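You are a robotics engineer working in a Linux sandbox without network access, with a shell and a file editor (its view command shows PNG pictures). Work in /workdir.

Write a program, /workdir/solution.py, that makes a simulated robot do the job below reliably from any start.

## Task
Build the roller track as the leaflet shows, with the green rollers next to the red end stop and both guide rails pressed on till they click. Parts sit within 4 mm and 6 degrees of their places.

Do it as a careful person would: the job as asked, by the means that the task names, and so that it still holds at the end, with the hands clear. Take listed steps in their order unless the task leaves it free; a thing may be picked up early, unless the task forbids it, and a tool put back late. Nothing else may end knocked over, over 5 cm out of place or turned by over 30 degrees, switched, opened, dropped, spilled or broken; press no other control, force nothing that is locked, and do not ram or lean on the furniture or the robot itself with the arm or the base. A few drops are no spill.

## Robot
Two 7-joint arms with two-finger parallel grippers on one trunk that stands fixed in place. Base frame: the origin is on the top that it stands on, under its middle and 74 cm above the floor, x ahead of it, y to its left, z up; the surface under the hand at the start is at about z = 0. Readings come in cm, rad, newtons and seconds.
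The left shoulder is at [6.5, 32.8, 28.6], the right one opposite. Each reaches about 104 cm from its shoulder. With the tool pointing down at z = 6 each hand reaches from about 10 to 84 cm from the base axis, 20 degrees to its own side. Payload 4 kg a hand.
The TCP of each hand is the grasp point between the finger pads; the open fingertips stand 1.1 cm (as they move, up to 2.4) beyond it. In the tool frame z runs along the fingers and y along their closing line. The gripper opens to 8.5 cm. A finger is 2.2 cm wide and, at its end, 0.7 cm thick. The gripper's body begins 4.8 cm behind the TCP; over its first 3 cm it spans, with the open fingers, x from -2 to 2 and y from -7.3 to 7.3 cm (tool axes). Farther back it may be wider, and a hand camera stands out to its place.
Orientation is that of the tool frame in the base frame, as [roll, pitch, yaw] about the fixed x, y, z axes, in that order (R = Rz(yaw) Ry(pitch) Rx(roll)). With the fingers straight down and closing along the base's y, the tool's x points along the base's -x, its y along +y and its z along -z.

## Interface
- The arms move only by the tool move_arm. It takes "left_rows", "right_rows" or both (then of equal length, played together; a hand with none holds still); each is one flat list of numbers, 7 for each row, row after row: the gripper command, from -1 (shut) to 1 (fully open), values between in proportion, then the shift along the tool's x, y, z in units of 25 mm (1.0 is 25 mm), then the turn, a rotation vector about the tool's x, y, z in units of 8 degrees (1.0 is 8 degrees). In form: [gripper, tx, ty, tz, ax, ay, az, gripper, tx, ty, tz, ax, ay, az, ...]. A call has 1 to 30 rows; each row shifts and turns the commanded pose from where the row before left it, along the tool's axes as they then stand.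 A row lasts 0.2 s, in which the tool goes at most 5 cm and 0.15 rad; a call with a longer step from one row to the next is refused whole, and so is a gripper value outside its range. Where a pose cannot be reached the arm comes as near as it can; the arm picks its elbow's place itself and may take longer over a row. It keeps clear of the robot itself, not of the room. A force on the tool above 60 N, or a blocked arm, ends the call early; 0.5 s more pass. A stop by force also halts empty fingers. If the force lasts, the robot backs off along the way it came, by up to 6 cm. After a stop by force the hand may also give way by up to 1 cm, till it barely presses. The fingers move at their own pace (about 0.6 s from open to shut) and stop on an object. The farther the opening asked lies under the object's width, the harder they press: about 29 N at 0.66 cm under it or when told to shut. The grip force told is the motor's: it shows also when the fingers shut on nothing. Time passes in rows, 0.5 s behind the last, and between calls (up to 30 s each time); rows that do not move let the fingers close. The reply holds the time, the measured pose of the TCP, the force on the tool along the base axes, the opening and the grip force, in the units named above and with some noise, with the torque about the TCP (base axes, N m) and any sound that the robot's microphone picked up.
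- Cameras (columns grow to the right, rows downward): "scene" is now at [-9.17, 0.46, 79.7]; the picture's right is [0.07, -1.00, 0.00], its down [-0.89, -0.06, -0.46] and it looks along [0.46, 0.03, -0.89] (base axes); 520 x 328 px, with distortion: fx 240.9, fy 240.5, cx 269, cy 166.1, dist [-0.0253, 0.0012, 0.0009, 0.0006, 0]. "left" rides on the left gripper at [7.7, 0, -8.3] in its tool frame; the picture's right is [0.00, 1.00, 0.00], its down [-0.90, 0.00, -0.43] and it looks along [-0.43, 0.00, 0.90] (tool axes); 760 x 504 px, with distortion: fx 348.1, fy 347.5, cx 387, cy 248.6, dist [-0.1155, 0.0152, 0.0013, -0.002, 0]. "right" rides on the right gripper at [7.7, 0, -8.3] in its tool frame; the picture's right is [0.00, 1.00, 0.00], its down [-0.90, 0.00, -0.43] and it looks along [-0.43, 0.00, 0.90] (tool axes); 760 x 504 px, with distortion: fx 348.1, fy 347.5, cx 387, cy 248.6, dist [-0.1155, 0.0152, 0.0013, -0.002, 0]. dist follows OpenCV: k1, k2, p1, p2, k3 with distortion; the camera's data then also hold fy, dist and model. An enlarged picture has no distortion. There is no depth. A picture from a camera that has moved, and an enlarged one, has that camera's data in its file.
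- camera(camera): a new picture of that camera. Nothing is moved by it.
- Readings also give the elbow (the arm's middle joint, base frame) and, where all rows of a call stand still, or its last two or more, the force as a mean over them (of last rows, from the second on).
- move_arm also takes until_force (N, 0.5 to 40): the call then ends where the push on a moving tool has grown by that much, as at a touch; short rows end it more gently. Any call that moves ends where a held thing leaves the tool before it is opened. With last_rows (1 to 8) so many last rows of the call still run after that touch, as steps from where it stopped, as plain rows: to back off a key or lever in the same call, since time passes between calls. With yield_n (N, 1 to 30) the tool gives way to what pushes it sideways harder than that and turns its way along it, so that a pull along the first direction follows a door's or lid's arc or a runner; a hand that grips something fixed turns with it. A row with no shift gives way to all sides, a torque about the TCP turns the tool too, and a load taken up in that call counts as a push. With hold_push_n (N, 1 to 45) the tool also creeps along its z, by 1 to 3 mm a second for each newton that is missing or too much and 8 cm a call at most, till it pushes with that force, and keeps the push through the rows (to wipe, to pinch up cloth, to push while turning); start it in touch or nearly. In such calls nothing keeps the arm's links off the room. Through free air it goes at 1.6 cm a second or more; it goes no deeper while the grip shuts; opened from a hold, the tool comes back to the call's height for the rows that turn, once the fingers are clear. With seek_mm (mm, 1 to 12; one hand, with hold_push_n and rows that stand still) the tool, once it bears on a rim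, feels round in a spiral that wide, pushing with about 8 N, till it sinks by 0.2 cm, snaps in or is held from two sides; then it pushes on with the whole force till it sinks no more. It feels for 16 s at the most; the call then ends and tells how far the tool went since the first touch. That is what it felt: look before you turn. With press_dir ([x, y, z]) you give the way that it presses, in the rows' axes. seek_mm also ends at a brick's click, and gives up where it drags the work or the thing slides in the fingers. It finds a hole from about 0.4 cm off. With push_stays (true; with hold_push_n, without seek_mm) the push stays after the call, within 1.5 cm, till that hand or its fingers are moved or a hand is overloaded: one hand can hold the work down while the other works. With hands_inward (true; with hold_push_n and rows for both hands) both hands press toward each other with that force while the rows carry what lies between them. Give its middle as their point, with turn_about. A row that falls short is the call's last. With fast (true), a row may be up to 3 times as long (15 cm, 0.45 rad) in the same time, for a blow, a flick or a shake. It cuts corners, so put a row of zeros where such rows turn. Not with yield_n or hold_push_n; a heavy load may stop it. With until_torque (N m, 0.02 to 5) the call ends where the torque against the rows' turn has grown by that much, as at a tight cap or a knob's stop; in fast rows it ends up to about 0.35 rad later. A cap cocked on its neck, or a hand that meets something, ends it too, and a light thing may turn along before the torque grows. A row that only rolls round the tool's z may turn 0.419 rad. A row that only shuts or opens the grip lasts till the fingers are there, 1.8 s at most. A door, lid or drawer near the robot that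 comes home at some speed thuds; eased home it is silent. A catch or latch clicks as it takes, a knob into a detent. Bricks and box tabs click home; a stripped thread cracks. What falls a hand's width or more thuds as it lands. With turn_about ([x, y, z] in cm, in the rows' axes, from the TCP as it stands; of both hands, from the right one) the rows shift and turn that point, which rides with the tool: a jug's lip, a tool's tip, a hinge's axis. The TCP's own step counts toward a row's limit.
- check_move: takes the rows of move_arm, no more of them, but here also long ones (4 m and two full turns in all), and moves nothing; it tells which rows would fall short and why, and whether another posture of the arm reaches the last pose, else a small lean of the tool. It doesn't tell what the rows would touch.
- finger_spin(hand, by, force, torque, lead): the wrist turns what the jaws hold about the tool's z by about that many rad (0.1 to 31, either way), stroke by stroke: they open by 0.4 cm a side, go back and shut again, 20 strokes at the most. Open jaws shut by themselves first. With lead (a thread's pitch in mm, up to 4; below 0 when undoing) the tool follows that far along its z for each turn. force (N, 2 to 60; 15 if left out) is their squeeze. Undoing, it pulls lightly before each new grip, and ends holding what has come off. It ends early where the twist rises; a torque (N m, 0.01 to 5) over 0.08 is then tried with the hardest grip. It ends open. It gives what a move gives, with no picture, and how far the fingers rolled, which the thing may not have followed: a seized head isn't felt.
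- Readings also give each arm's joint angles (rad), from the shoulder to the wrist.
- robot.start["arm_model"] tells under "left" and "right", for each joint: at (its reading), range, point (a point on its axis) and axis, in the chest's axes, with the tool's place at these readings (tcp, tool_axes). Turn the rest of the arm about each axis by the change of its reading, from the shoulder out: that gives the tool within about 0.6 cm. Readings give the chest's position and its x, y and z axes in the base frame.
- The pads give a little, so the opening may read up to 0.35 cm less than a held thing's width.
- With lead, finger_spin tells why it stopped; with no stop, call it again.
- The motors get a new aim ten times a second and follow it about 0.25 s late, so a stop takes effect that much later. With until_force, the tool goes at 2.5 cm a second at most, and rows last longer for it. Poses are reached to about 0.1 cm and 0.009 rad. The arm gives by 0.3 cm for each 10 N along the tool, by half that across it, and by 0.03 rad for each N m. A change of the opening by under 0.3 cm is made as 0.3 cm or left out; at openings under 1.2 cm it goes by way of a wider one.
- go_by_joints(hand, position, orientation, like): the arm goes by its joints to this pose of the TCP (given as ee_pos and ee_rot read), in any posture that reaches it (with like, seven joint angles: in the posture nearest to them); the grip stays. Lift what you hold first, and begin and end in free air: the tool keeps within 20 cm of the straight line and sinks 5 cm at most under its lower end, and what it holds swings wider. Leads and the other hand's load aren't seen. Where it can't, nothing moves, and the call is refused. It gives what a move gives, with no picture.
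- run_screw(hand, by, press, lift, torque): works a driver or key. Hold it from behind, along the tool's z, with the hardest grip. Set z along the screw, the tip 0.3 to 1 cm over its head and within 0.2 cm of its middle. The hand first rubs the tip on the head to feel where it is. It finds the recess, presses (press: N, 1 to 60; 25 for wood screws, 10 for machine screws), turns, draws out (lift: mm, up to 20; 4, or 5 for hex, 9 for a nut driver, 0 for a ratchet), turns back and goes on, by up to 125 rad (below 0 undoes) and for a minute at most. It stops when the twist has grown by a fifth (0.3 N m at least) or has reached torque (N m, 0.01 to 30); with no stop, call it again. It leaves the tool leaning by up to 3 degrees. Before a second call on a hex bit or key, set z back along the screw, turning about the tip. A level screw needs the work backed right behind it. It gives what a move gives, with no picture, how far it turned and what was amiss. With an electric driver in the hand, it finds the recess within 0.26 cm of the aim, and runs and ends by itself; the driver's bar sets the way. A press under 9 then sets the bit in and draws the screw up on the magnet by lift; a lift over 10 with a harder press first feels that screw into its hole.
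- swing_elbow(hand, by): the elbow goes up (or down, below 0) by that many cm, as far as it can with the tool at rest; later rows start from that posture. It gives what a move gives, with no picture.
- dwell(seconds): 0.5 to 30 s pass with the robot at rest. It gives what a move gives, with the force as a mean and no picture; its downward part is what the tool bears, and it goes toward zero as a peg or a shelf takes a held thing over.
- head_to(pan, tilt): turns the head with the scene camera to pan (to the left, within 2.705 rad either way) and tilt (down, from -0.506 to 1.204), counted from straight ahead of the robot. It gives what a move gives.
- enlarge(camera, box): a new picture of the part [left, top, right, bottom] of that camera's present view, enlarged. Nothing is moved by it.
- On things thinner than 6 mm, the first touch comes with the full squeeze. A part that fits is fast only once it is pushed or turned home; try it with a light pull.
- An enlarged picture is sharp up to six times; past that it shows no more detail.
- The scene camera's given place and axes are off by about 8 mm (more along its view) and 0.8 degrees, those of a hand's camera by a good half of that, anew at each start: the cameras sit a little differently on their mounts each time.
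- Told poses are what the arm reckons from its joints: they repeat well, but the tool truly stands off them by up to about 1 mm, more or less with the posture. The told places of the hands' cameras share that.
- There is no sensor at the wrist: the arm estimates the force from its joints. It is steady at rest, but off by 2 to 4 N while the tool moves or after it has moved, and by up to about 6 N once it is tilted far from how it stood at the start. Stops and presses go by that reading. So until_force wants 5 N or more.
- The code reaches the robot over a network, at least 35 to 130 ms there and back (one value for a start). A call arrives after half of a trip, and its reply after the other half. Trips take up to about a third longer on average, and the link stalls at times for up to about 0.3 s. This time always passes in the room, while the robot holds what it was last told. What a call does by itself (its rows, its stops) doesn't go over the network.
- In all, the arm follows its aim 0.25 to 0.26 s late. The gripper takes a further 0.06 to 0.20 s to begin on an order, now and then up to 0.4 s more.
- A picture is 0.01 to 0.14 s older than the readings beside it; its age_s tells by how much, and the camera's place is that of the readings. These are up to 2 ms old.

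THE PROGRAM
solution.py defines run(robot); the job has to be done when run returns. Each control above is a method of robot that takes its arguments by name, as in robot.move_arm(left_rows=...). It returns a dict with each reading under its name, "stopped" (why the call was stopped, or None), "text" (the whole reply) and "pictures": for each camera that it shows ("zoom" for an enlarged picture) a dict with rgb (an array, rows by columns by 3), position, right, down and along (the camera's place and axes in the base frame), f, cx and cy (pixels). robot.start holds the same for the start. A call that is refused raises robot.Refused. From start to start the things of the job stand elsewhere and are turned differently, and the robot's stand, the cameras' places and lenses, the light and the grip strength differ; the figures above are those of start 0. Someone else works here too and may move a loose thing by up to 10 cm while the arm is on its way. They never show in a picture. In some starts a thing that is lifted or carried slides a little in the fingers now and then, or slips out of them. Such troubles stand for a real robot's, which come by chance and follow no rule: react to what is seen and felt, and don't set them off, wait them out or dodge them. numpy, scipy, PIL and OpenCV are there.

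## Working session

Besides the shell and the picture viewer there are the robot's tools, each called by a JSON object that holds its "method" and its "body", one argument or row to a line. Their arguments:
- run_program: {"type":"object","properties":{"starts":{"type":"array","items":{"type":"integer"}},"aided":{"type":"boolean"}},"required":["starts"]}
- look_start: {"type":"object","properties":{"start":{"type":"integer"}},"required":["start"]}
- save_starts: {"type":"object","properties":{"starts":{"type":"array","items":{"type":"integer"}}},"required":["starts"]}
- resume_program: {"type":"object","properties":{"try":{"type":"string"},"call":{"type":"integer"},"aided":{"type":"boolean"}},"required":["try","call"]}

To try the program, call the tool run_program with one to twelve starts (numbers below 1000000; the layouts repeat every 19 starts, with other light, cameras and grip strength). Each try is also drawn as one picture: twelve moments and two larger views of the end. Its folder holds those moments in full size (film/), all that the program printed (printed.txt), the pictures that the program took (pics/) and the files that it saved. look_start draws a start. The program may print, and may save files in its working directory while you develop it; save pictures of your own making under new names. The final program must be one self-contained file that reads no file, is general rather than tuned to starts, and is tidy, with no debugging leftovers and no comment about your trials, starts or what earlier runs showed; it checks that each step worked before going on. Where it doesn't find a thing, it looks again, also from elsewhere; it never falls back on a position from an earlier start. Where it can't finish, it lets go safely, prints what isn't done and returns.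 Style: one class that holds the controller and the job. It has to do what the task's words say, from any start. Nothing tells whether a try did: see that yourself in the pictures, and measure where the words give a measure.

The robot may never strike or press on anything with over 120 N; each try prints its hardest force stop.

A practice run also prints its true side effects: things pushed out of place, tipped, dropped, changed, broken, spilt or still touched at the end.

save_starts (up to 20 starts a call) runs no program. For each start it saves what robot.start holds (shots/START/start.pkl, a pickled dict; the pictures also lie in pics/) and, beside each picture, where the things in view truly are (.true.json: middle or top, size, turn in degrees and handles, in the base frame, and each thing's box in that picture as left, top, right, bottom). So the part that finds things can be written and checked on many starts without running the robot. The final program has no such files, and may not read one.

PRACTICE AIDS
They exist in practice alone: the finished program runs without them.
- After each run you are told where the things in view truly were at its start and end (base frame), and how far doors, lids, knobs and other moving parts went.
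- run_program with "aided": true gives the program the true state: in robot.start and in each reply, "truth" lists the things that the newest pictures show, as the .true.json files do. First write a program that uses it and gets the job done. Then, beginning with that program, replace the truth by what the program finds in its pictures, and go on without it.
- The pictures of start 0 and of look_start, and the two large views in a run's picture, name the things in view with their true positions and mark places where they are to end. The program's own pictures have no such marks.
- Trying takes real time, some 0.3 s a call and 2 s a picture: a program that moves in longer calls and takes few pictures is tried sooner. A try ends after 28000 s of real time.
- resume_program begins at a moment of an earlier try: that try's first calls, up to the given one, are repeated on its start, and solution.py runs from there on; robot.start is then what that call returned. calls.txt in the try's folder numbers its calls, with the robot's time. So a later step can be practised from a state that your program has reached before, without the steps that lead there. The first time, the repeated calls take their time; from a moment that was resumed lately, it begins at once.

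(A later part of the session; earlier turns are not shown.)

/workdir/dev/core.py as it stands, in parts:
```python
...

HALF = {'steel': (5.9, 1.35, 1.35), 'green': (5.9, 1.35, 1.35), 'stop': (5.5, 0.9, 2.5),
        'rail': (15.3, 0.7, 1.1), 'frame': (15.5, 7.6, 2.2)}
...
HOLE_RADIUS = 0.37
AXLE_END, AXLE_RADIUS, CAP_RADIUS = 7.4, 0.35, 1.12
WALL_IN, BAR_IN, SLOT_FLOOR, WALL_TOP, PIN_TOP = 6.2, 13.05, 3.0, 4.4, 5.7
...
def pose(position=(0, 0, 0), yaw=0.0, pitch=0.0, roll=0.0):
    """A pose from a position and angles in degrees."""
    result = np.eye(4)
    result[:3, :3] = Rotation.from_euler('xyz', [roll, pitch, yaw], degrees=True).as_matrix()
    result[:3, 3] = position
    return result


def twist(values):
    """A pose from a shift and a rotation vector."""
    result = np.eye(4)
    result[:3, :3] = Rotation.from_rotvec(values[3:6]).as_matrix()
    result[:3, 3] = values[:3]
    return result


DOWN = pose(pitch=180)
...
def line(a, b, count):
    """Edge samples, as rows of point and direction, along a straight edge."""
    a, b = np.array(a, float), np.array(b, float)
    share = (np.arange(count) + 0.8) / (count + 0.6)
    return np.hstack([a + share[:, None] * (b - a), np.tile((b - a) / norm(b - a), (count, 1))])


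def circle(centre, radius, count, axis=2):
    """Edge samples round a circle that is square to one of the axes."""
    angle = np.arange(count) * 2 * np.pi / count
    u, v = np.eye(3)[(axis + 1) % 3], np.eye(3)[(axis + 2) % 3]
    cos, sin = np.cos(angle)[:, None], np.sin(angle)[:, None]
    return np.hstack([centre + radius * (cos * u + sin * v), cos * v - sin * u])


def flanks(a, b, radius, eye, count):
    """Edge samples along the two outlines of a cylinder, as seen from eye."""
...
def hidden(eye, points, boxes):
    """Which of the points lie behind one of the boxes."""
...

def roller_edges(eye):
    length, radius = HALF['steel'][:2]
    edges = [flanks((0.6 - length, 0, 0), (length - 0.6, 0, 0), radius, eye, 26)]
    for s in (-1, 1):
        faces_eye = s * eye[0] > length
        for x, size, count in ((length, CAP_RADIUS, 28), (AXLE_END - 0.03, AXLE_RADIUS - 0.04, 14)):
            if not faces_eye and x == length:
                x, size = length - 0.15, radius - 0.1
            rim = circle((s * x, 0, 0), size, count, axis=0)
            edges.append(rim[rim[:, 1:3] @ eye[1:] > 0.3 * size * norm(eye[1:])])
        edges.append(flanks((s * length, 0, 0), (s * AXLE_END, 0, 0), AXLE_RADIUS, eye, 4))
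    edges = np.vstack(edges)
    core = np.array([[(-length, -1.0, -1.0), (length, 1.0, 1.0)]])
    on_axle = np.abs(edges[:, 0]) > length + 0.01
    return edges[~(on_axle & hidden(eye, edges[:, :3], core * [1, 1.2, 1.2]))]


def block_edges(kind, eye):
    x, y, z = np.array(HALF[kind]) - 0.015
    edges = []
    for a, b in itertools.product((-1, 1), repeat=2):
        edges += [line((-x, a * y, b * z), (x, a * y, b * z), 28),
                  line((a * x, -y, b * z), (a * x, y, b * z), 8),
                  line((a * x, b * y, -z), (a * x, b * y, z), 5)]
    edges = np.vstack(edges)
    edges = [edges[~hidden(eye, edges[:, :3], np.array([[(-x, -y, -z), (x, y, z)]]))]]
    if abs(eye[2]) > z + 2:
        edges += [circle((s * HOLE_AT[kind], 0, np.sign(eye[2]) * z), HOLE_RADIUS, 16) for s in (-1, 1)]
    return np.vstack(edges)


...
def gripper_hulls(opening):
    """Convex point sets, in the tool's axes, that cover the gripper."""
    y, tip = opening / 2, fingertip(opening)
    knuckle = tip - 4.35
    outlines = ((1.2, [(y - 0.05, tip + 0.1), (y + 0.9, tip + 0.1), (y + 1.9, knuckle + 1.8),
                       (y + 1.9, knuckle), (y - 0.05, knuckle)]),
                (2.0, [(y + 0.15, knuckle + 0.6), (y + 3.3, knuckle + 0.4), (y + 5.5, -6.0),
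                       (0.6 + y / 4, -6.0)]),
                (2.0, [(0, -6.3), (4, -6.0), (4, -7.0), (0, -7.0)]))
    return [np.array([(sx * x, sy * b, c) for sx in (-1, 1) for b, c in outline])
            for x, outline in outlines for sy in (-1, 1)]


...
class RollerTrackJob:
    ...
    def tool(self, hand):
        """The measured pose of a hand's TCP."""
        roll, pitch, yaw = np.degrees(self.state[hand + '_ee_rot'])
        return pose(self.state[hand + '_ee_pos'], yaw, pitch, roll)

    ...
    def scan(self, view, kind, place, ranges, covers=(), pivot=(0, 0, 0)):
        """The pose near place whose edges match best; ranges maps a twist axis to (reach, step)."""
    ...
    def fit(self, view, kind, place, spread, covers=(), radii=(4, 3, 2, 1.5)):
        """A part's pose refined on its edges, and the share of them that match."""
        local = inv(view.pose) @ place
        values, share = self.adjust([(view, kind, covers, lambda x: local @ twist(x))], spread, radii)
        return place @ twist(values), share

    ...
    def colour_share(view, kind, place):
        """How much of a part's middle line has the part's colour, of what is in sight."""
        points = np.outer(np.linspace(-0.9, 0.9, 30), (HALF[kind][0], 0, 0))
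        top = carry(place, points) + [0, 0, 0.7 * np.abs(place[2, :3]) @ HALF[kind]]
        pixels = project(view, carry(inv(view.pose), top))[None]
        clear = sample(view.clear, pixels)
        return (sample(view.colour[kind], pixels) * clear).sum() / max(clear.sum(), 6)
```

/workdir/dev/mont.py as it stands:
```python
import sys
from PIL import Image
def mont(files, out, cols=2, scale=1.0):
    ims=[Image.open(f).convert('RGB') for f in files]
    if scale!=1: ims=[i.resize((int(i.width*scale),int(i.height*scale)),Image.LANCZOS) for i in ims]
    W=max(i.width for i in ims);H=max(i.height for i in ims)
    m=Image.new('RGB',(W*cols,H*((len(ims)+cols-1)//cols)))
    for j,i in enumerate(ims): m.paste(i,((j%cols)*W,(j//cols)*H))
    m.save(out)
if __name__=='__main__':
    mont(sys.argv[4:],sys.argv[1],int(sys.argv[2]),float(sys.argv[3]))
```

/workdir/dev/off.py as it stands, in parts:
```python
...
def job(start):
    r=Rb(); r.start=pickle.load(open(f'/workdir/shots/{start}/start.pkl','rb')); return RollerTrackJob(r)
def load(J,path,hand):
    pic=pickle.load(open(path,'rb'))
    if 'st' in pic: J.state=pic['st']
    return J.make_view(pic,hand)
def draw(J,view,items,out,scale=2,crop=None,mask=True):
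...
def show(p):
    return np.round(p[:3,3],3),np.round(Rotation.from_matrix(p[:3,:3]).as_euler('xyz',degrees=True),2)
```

```bash
cd /workdir; grep -n -A3 "nearest\|short\|other arm\|reach" runs/00[2-7]_*/printed.txt | cut -c1-420 | head -40; python - <<'E'
import pickle
s=pickle.load(open('shots/0/start.pkl','rb'))
print(s.keys())
for h in ('left','right'):
    print([j['range'] for j in s['arm_model'][h]['joints']] if 'joints' in s['arm_model'][h] else s['arm_model'][h])
for i in range(19):
    s=pickle.load(open(f'shots/{i}/start.pkl','rb'))
    print(i,s['left_ee_pos'],s['left_elbow'],s['right_ee_pos'],s['right_elbow'],s['left_joint angles'][6],s['right_joint angles'][6])
E
```

```text
runs/004_start0/printed.txt:37:right hand out of reach, approached as far as the arm can: row 1
runs/004_start0/printed.txt-38-chest position: [-0.01, -0.01, 28.57]
runs/004_start0/printed.txt-39-chest axes: [[1.0, 0.0, 0.0], [0.0, 1.0, 0.0], [0.0, 0.0, 1.0]]
runs/004_start0/printed.txt-40-head pan, tilt: [0.066, 1.093]
--
runs/005_start0/printed.txt:55:right 84.3 at [30.73, 15.08, 15.5] err [-1.77  0.08 -0.5 ] [ 0.0993  0.0079 -0.005 ] F [-1.7, -0.7, 1.3] M [0.11, -0.23, 0.02] o 8.52 0.1 ['right hand out of reach, approached as far as the arm can: row 4 (row 4: the arm would meet the other arm; short by 1.8 cm and 0.087 rad)']
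runs/005_start0/printed.txt-56-      dy 0 maxout 0 [30.59, -5.79, 49.21] [0.855, 1.07, -0.892, 0.934, 0.763, 1.751, 0.024]
runs/005_start0/printed.txt-57-right 85.9 at [32.51, 14.96, 14.07] err [ 0.01 -0.04  0.07] [-0.003  -0.0056 -0.0018] F [1.3, -1.9, 0.6] M [0.2, 0.14, -0.06] o 8.52 0.0 []
runs/005_start0/printed.txt-58-right 86.7 at [32.52, 15.0, 13.96] err [ 0.02  0.   -0.04] [-0.004  -0.0016 -0.0018] F [0.9, -0.9, 0.9] M [0.04, 0.03, -0.02] o 8.52 0.1 []
--
runs/005_start2/printed.txt:55:right 81.8 at [30.74, 10.03, 15.53] err [-1.76  0.03 -0.47] [ 0.0993  0.0014 -0.0024] F [1.2, -0.6, -0.2] M [0.24, 0.01, -0.23] o 8.51 0.0 ['right hand out of reach, approached as far as the arm can: row 4 (row 4: the arm would meet the other arm; short by 1.8 cm and 0.087 rad)']
runs/005_start2/printed.txt-56-      dy 0 maxout 0 [29.3, -9.5, 54.61] [0.812, 0.913, -0.709, 1.182, 0.597, 1.576, 0.065]
runs/005_start2/printed.txt-57-right 83.2 at [32.5, 9.95, 14.05] err [ 0.   -0.05  0.05] [-0.002   0.0016  0.0052] F [1.8, 0.1, -0.4] M [0.1, 0.24, -0.07] o 8.51 0.0 []
runs/005_start2/printed.txt-58-right 84.0 at [32.5, 10.06, 13.93] err [ 0.    0.06 -0.07] [-0.002   0.0036 -0.0028] F [1.0, 0.1, -0.6] M [0.03, 0.12, -0.03] o 8.51 0.0 []
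--
runs/005_start5/printed.txt:55:right 93.4 at [30.73, 15.13, 15.55] err [-1.77  0.13 -0.45] [0.0963 0.0074 0.0043] F [-1.5, 0.1, -1.8] M [-0.16, -0.26, 0.09] o 8.52 0.0 ['right hand out of reach, approached as far as the arm can: row 4 (row 4: the arm would meet the other arm; short by 1.8 cm and 0.087 rad)']
runs/005_start5/printed.txt-56-      dy 0 maxout 0 [28.39, -5.29, 50.9] [0.911, 1.021, -0.709, 0.932, 0.632, 1.702, 0.101]
runs/005_start5/printed.txt-57-right 95.1 at [32.51, 14.99, 14.07] err [ 0.01 -0.01  0.07] [-0.006  -0.0036  0.0002] F [0.1, -1.9, -1.2] M [0.18, -0.07, -0.09] o 8.52 0.1 []
runs/005_start5/printed.txt-58-right 95.9 at [32.52, 14.96, 13.98] err [ 0.02 -0.04 -0.02] [ 0.005  -0.0016  0.0002] F [0.5, 0.1, 0.1] M [-0.04, -0.21, -0.03] o 8.52 0.0 []
dict_keys(['stopped', 'text', 'time', 'left_ee_pos', 'left_ee_rot', 'left_contact_force', 'left_moment', 'left_opening', 'left_grip_force', 'left_joint angles', 'left_elbow', 'right_ee_pos', 'right_ee_rot', 'right_contact_force', 'right_moment', 'right_opening', 'right_grip_force', 'right_joint angles', 'right_elbow', 'chest position', 'chest axes', 'head pan, tilt', 'pictures', 'arm_model'])
{'at': [2.04989, -0.61052, 1.16187, 1.75388, 0.55554, 1.64532, 2.2225], 'range': [[-3.05433, 3.05433], [-2.19911, 2.19911], [-3.05433, 3.05433], [0.03491, 2.53073], [-3.05433, 3.05433], [-2.04204, 2.04204], [-3.05433, 3.05433]], 'point': [[6.0, 33.0, -12.83], [6.48, 32.75, 0.0], [12.6, 43.16, 17.24], [17.72, 53.56, 34.81], [29.88, 36.72, 36.71], [36.27, 28.32, 37.51], [36.26, 28.3, 20.76]], 'axis': [[0.0, 0.0, -1.0], [0.8874, -0.461, 0.0], [0.2643, 0.5088, 0.8193], [0.6995, 0.4838, -0.526], [0.6048, -0.7928, 0.075], [0.7951, 0.6065, -0.0001], [0.0003, -0.0005, -1.0]], 'slides': [False, False, False, False, False, False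, False], 'tcp': [36.27, 28.29, 6.56], 'tool_axes': [[-1.0, 0.0, -0.0003], [0.0, 1.0, -0.0005], [0.0003, -0.0005, -1.0]]}
{'at': [0.8423, 0.36024, 0.04067, 1.20585, -0.01431, 1.57516, 2.33595], 'range': [[-3.05433, 3.05433], [-2.19911, 2.19911], [-3.05433, 3.05433], [0.03491, 2.53073], [-3.05433, 3.05433], [-2.04204, 2.04204], [-3.05433, 3.05433]], 'point': [[6.0, -33.0, -12.83], [6.4, -33.36, 0.0], [11.81, -28.25, 19.69], [16.29, -22.27, 39.37], [30.29, -6.82, 39.47], [37.62, 0.83, 39.52], [37.62, 0.84, 22.77]], 'axis': [[0.0, 0.0, 1.0], [-0.7462, 0.6658, 0.0], [-0.2346, -0.263, -0.9358], [-0.7203, 0.6935, -0.0143], [-0.6936, -0.7204, -0.005], [-0.7204, 0.6936, -0.0001], [-0.0004, -0.0004, 1.0]], 'slides': [False, False, False, False, False, False, False], 'tcp': [37.62, 0.85, 8.57], 'tool_axes': [[-1.0, 0.0012, -0.0004], [0.0012, 1.0, 0.0004], [0.0004, 0.0004, -1.0]]}
0 [36.28, 28.27, 35.11] [17.71, 53.59, 63.39] [37.65, 0.84, 37.14] [16.31, -22.3, 67.98] 2.222 2.335
1 [41.77, 34.78, 32.81] [20.9, 57.91, 59.1] [37.26, -5.13, 34.76] [15.01, -27.1, 69.3] 2.321 2.384
2 [43.0, 33.26, 27.52] [19.2, 53.29, 63.0] [44.68, -10.9, 31.96] [21.39, -31.39, 67.7] 2.459 2.44
3 [35.24, 29.55, 35.85] [11.59, 50.3, 66.59] [37.62, 0.6, 30.05] [17.1, -22.28, 67.69] 2.442 2.325
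4 [44.68, 39.91, 33.4] [17.09, 25.29, 68.5] [45.72, -4.86, 27.32] [22.9, -24.9, 66.29] -2.635 2.443
5 [45.25, 43.19, 34.66] [15.89, 32.49, 69.5] [45.63, -5.73, 26.44] [23.89, -26.81, 66.1] -2.77 2.389
6 [42.42, 46.12, 29.74] [15.89, 31.71, 69.49] [37.63, -0.49, 32.53] [16.31, -23.09, 68.2] -2.618 2.346
7 [44.15, 42.64, 30.34] [15.9, 31.48, 69.48] [37.66, 1.13, 31.45] [17.0, -22.0, 67.69] -2.742 2.321
8 [46.57, 28.07, 30.86] [20.8, 45.69, 65.89] [45.12, -8.73, 31.43] [20.9, -28.0, 67.6] 2.56 2.491
9 [45.52, 43.86, 27.54] [20.4, 27.39, 67.71] [37.52, -2.61, 35.7] [15.4, -24.79, 68.79] -2.539 2.375
10 [49.15, 51.96, 29.27] [24.0, 34.2, 66.6] [37.52, -2.93, 33.32] [15.89, -25.31, 68.7] -2.501 2.358
11 [39.69, 43.61, 35.56] [11.0, 31.4, 70.3] [37.59, 1.45, 31.6] [16.98, -21.81, 67.6] -2.717 2.316
12 [42.33, 46.24, 27.37] [17.79, 29.6, 68.9] [37.53, -2.67, 35.12] [15.51, -25.0, 68.81] -2.522 2.368
13 [48.73, 46.77, 30.65] [22.99, 29.49, 66.9] [45.5, -6.74, 36.48] [20.9, -26.39, 67.4] -2.531 2.487
14 [42.83, 41.56, 36.46] [14.1, 28.79, 69.7] [37.62, -0.77, 33.55] [15.99, -23.39, 68.29] -2.704 2.354
15 [46.09, 43.21, 29.37] [20.29, 26.61, 67.6] [37.62, -0.85, 31.18] [16.58, -23.4, 68.21] -2.548 2.342
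16 [43.64, 42.71, 31.89] [16.91, 27.3, 68.82] [37.29, -5.0, 35.45] [15.3, -27.3, 69.2] -2.597 2.37
17 [47.35, 38.74, 32.16] [20.5, 22.79, 66.8] [37.62, 1.79, 34.32] [16.92, -21.82, 67.7] -2.585 2.311
18 [40.31, 36.47, 35.24] [17.21, 57.18, 61.19] [37.38, -4.21, 31.28] [16.21, -26.5, 68.91] 2.428 2.351
```

```bash
cd /workdir/dev; python - <<'E'
s=open('core.py').read()
s=s.replace("'steel': (5.9, 1.35, 1.35), 'green': (5.9, 1.35, 1.35)","'steel': (6.1, 1.4, 1.4), 'green': (6.1, 1.4, 1.4)")
s=s.replace("AXLE_END, AXLE_RADIUS, CAP_RADIUS = 7.4, 0.35, 1.12","AXLE_END, AXLE_RADIUS, CAP_RADIUS, CHAMFER = 7.39, 0.38, 1.14, 0.4")
a=s.index('def roller_edges'); b=s.index('def block_edges')
s=s[:a]+'''def roller_edges(eye):
    length, radius = HALF['steel'][:2]
    edges = [flanks((0.8 - length, 0, 0), (length - 0.8, 0, 0), radius, eye, 22)]
    for s in (-1, 1):
        cap = (length, CAP_RADIUS) if s * eye[0] > length - 3 else (length - CHAMFER, radius - 0.02)
        for x, size, count in ((*cap, 32), (AXLE_END, AXLE_RADIUS - 0.02, 14)):
            rim = circle((s * x, 0, 0), size, count, axis=0)
            edges.append(rim[rim[:, 1:3] @ eye[1:] > 0.3 * size * norm(eye[1:])])
        edges.append(flanks((s * (length + 0.1), 0, 0), (s * AXLE_END, 0, 0), AXLE_RADIUS, eye, 5))
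    edges = np.vstack(edges)
    body = np.array([[(-length, -1.25, -1.25), (length, 1.25, 1.25)]])
    return edges[~((np.abs(edges[:, 0]) > length + 0.01) & hidden(eye, edges[:, :3], body))]


'''+s[b:]
s=s.replace("(2.0, [(0, -6.3), (4, -6.0), (4, -7.0), (0, -7.0)]))","(2.0, [(0, -4.9), (4, -4.9), (4, -7.0), (0, -7.0)]))")
open('core.py','w').write(s)
E
cat > t3.py <<'E'
from off import *
J=job(0)
J.mount['left']=J.told_mount['left']@twist(np.r_[-0.01,0.12,-0.31,np.radians([-0.33,-0.15,0.14])])
J.mount['right']=J.told_mount['right']@twist(np.r_[0.05,-0.27,-0.74,np.radians([-0.27,-0.22,0.1])])
rng=np.random.default_rng(0)
def inhand(v,kind,pl,piv):
    pl=J.scan(v,kind,pl,{0:(2.0,0.1),2:(1.0,0.2),4:(np.radians(12),np.radians(1))},pivot=piv)
    return J.fit(v,kind,pl,(0.5,0.05,0.3,0.005,0.05,0.005))
cases=[('ro0d','left','steel',pose((0,0,1.5))@DOWN),('ro0e','left','steel',pose((0,0,1.5))@DOWN),('ro3d','right','steel',pose((0,0,1.5))@DOWN),('ro4e','right','green',pose((0,0,1.5))@DOWN),
 ('sd','left','stop',pose((0,0,2.7),pitch=22)@DOWN),('se','left','stop',pose((0,0,2.7),pitch=22)@DOWN),
 ('ra1d','right','rail',pose((-5.2,0,1.9))@DOWN),('ra1e','right','rail',pose((-5.2,0,1.9))@DOWN),('ra1f','right','rail',pose((-5.2,0,1.9))@DOWN)]
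for k,(n,h,kind,grip) in enumerate(cases):
    v=load(J,f'../runs/007_start0/{n}.pkl',h)
    for t in range(4):
        d=np.r_[rng.uniform(-1.2,1.2),0,rng.uniform(-.5,.5),0,rng.uniform(-.12,.12),0]*(t>0)
        t0=time.time()
        pl,sh=inhand(v,kind,v.tool@twist(d)@inv(grip),grip[:3,3])
        print(n,*show(inv(pl)@v.tool@DOWN),round(sh,2),round(J.colour_share(v,kind,pl),2),round(time.time()-t0,2))
        if t==0: draw(J,v,[(kind,pl)],f'/tmp/o{k}.png',1)
E
OMP_NUM_THREADS=1 python t3.py; python mont.py /tmp/m.png 2 1 /tmp/o{1,3,4,5,6,8}.png
```

```text
ro0d [-0.017  0.022  1.3  ] [ 0.   -1.82  0.11] 0.82 1.0 0.19
ro0d [-0.075  0.022  1.461] [ 0.   -0.49  0.07] 0.95 1.0 0.13
ro0d [-0.076  0.022  1.462] [ 0.   -0.48  0.08] 0.92 1.0 0.13
ro0d [-0.018  0.023  1.301] [ 0.   -1.81  0.11] 0.82 1.0 0.13
ro0e [-0.024  0.025  1.321] [ 0.   -1.68  0.09] 0.82 1.0 0.12
ro0e [-0.078  0.02   1.48 ] [-0.   -0.41  0.1 ] 0.94 1.0 0.11
ro0e [-0.006  0.024  1.276] [ 0.   -2.08  0.08] 0.65 1.0 0.09
ro0e [-0.078  0.02   1.48 ] [-0.   -0.41  0.1 ] 0.95 1.0 0.08
ro3d [-0.109  0.021  1.47 ] [ 0.   -0.56  0.05] 0.99 1.0 0.09
ro3d [-0.108  0.021  1.465] [ 0.   -0.59  0.05] 0.99 1.0 0.09
ro3d [-0.108  0.021  1.465] [ 0.   -0.59  0.05] 0.99 1.0 0.08
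ro3d [-0.109  0.021  1.469] [ 0.   -0.57  0.05] 0.99 1.0 0.09
ro4e [-0.078  0.023  1.251] [ 0.   -0.99  0.18] 0.83 0.75 0.08
ro4e [-0.195  0.026  1.382] [-0.   -0.37  0.13] 0.95 0.75 0.07
ro4e [-0.198  0.027  1.386] [ 0.   -0.34  0.13] 0.94 0.75 0.09
ro4e [-0.197  0.026  1.388] [-0.   -0.33  0.12] 0.95 0.75 0.09
sd [-0.114  0.027  2.785] [-0.04 21.2   0.21] 1.0 0.88 0.07
sd [-0.113  0.027  2.783] [-0.04 21.24  0.21] 1.0 0.88 0.07
sd [-0.114  0.027  2.781] [-0.04 21.16  0.21] 1.0 0.88 0.06
sd [-0.114  0.027  2.782] [-0.04 21.18  0.21] 1.0 0.88 0.07
se [-0.105  0.026  2.789] [-0.04 21.42  0.17] 1.0 0.89 0.08
se [-0.106  0.026  2.787] [-0.04 21.37  0.17] 1.0 0.89 0.08
se [-0.106  0.026  2.784] [-0.04 21.31  0.17] 1.0 0.89 0.08
se [-0.111  0.026  2.765] [-0.04 20.83  0.16] 1.0 0.89 0.1
ra1d [-5.168  0.022  1.965] [-0.02 -0.46  0.07] 0.94 0.94 0.06
ra1d [-5.171  0.021  2.   ] [-0.01 -0.65  0.07] 0.94 0.94 0.05
ra1d [-5.203  0.009  2.289] [-0.   -2.32 -0.02] 0.86 0.94 0.05
ra1d [-5.169  0.022  1.973] [-0.02 -0.51  0.07] 0.94 0.94 0.05
ra1e [-5.172  0.026  1.894] [-0.02 -0.21  0.09] 0.94 0.94 0.05
ra1e [-5.189  0.017  2.039] [-0.01 -1.12  0.03] 0.94 0.94 0.05
ra1e [-5.145  0.029  1.736] [-0.02  1.05  0.11] 0.96 0.94 0.07
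ra1e [-5.261 -0.018  2.691] [ 0.02 -4.6  -0.21] 0.73 0.95 0.07
ra1f [-5.167  0.027  1.773] [-0.02  0.32  0.08] 0.91 0.94 0.05
ra1f [-5.147  0.028  1.726] [-0.02  0.96  0.08] 0.98 0.94 0.05
ra1f [-5.156  0.029  1.737] [-0.02  0.72  0.09] 0.98 0.94 0.05
ra1f [-5.18   0.021  1.927] [-0.01 -0.6   0.04] 0.91 0.94 0.05
```

View /tmp/m.png

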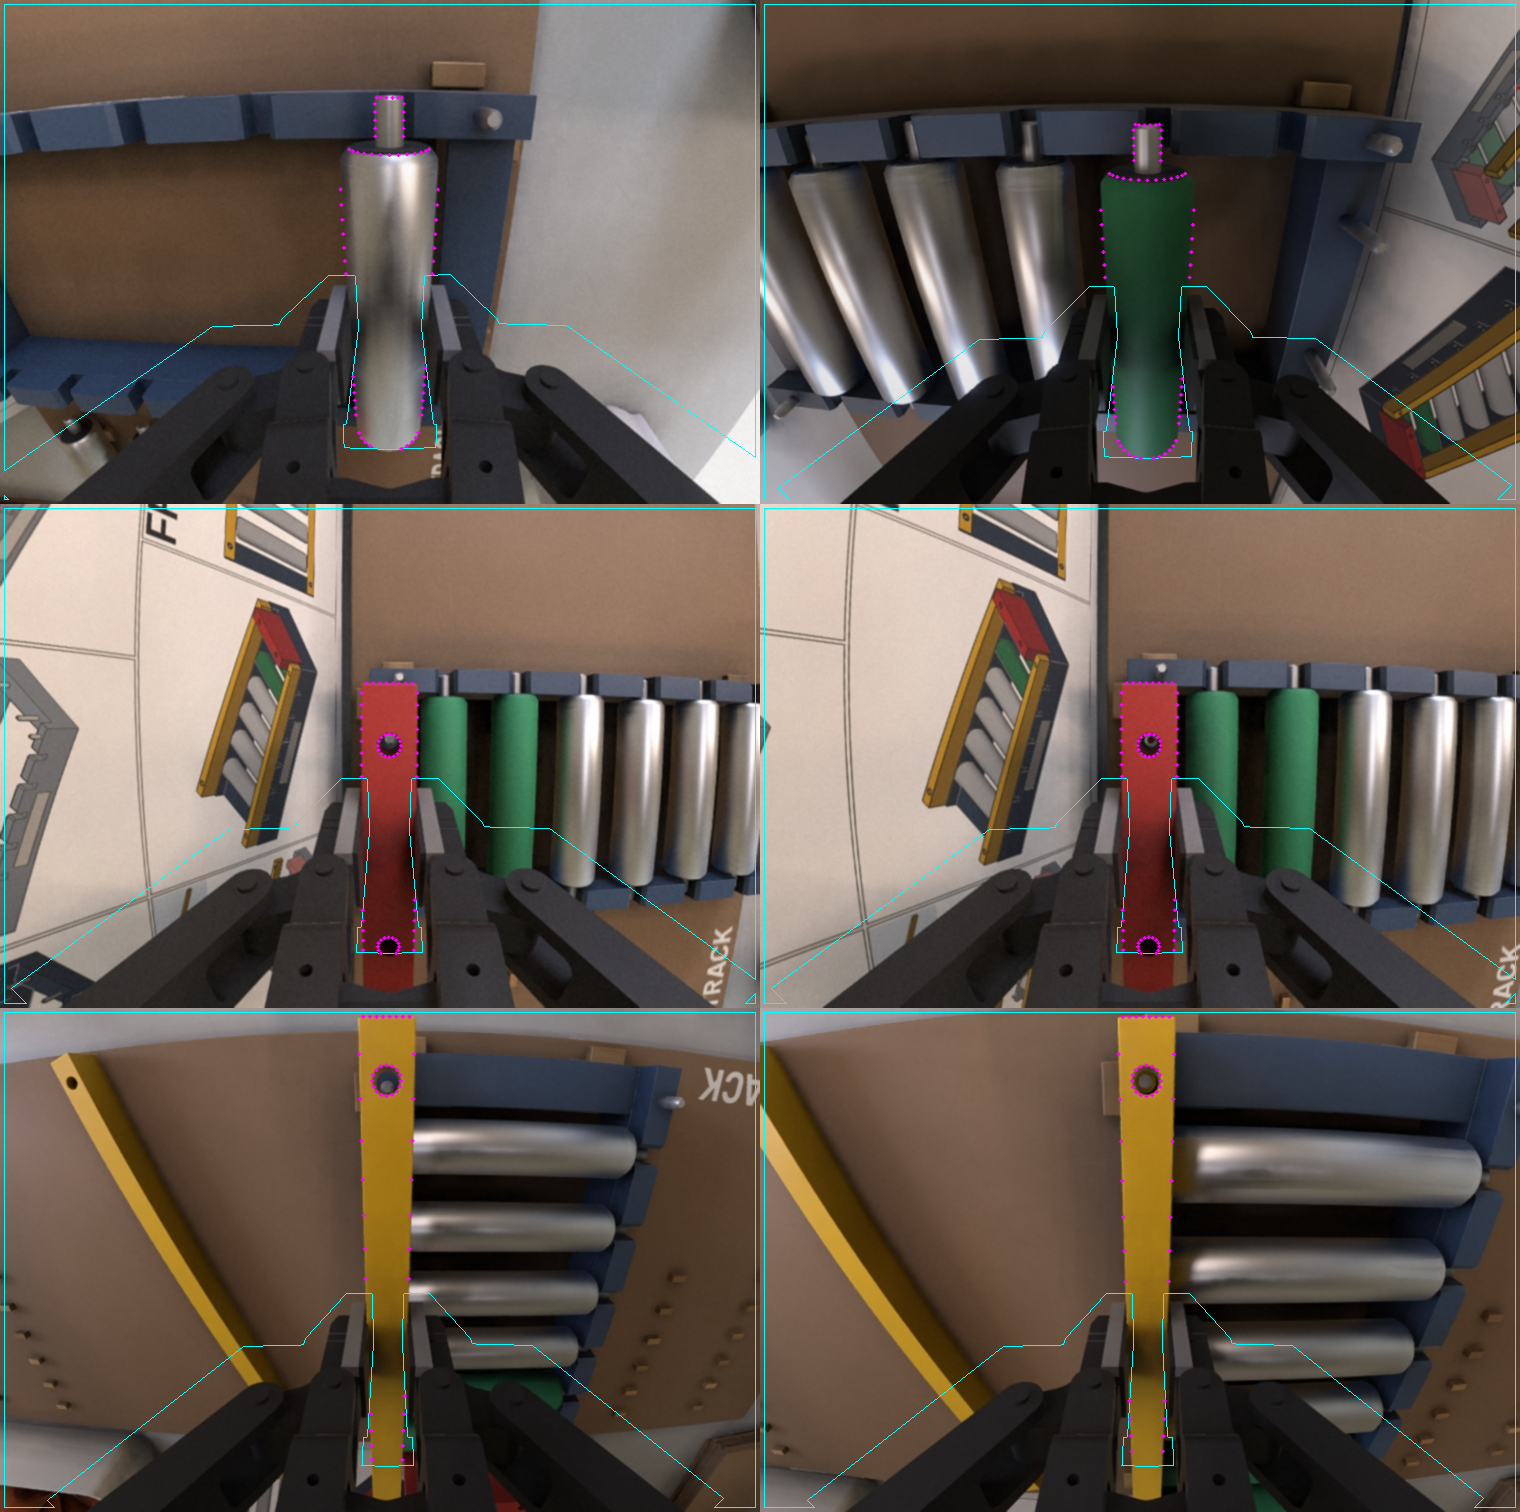

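```bash
cd /workdir/dev; python - <<'E'
s=open('core.py').read()
s=s.replace("(2.0, [(0, -4.9), (4, -4.9), (4, -7.0), (0, -7.0)]))","(2.0, [(0, -5.5), (4, -5.5), (4, -7.0), (0, -7.0)]))")
s=s.replace("line((-x, a * y, b * z), (x, a * y, b * z), 28)","line((-x, a * y, b * z), (x, a * y, b * z), int(20 + 4 * x))")
open('core.py','w').write(s)
s=open('t3.py').read()
s=s.replace("(0.5,0.05,0.3,0.005,0.05,0.005)","(2,0.1,2,0.005,0.5,0.01)")
open('t3.py','w').write(s)
E
OMP_NUM_THREADS=1 python t3.py; python mont.py /tmp/m.png 2 1 /tmp/o{1,3,4,8}.png
```

```text
ro0d [-0.019  0.023  1.307] [ 0.   -1.81  0.11] 0.83 1.0 0.14
ro0d [-0.076  0.023  1.466] [-0.   -0.56  0.08] 0.93 1.0 0.08
ro0d [-0.076  0.023  1.466] [-0.   -0.55  0.08] 0.93 1.0 0.08
ro0d [-0.02   0.023  1.309] [ 0.   -1.8   0.12] 0.83 1.0 0.09
ro0e [-0.039  0.025  1.362] [ 0.   -1.38  0.08] 0.88 1.0 0.08
ro0e [-0.077  0.021  1.477] [-0.   -0.47  0.1 ] 0.94 1.0 0.08
ro0e [-0.019  0.026  1.309] [-0.   -1.8   0.09] 0.8 1.0 0.09
ro0e [-0.077  0.021  1.477] [-0.   -0.48  0.1 ] 0.94 1.0 0.11
ro3d [-0.109  0.021  1.469] [-0.   -0.57  0.06] 0.99 1.0 0.11
ro3d [-0.109  0.021  1.468] [ 0.   -0.57  0.06] 0.99 1.0 0.12
ro3d [-0.109  0.021  1.467] [ 0.   -0.58  0.06] 0.99 1.0 0.12
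ro3d [-0.109  0.021  1.468] [-0.   -0.58  0.06] 0.99 1.0 0.11
ro4e [-0.077  0.024  1.247] [-0.   -1.03  0.19] 0.84 0.75 0.12
ro4e [-0.197  0.027  1.386] [ 0.   -0.35  0.14] 0.94 0.75 0.12
ro4e [-0.199  0.027  1.389] [ 0.   -0.33  0.14] 0.94 0.75 0.12
ro4e [-0.199  0.027  1.388] [ 0.   -0.33  0.14] 0.94 0.75 0.12
sd [-0.114  0.029  2.772] [-1.000e-02  2.117e+01  2.400e-01] 1.0 0.89 0.18
sd [-0.114  0.029  2.772] [-1.000e-02  2.117e+01  2.400e-01] 1.0 0.89 0.16
sd [-0.114  0.029  2.771] [-1.000e-02  2.118e+01  2.400e-01] 1.0 0.89 0.1
sd [-0.113  0.029  2.771] [-2.000e-02  2.117e+01  2.400e-01] 1.0 0.89 0.1
se [-0.105  0.027  2.772] [-1.000e-02  2.136e+01  2.000e-01] 1.0 0.9 0.14
se [-0.104  0.027  2.773] [-1.000e-02  2.138e+01  2.000e-01] 1.0 0.9 0.14
se [-0.105  0.027  2.773] [-1.000e-02  2.136e+01  2.000e-01] 1.0 0.9 0.13
se [-0.105  0.027  2.772] [-1.000e-02  2.135e+01  2.100e-01] 1.0 0.9 0.18
ra1d [-5.182  0.031  1.71 ] [-0.01  0.24  0.19] 0.96 0.95 0.16
ra1d [-5.179  0.031  1.713] [-0.01  0.3   0.19] 0.95 0.95 0.19
ra1d [-5.179  0.031  1.713] [-0.    0.3   0.19] 0.95 0.95 0.11
ra1d [-5.182  0.031  1.711] [-0.    0.23  0.19] 0.96 0.95 0.11
ra1e [-5.189  0.03   1.683] [-0.01  0.28  0.17] 0.95 0.95 0.11
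ra1e [-5.189  0.03   1.682] [-0.    0.28  0.17] 0.95 0.95 0.1
ra1e [-5.186  0.03   1.684] [-0.01  0.34  0.17] 0.94 0.95 0.11
ra1e [-5.153  0.029  1.693] [-0.    0.18  0.18] 0.97 0.95 0.14
ra1f [-5.185  0.028  1.664] [-0.    0.39  0.13] 0.96 0.95 0.12
ra1f [-5.182  0.028  1.665] [-0.01  0.45  0.13] 0.95 0.95 0.1
ra1f [-5.182  0.028  1.665] [-0.    0.44  0.13] 0.95 0.95 0.11
ra1f [-5.182  0.028  1.665] [-0.    0.44  0.13] 0.95 0.95 0.11
```

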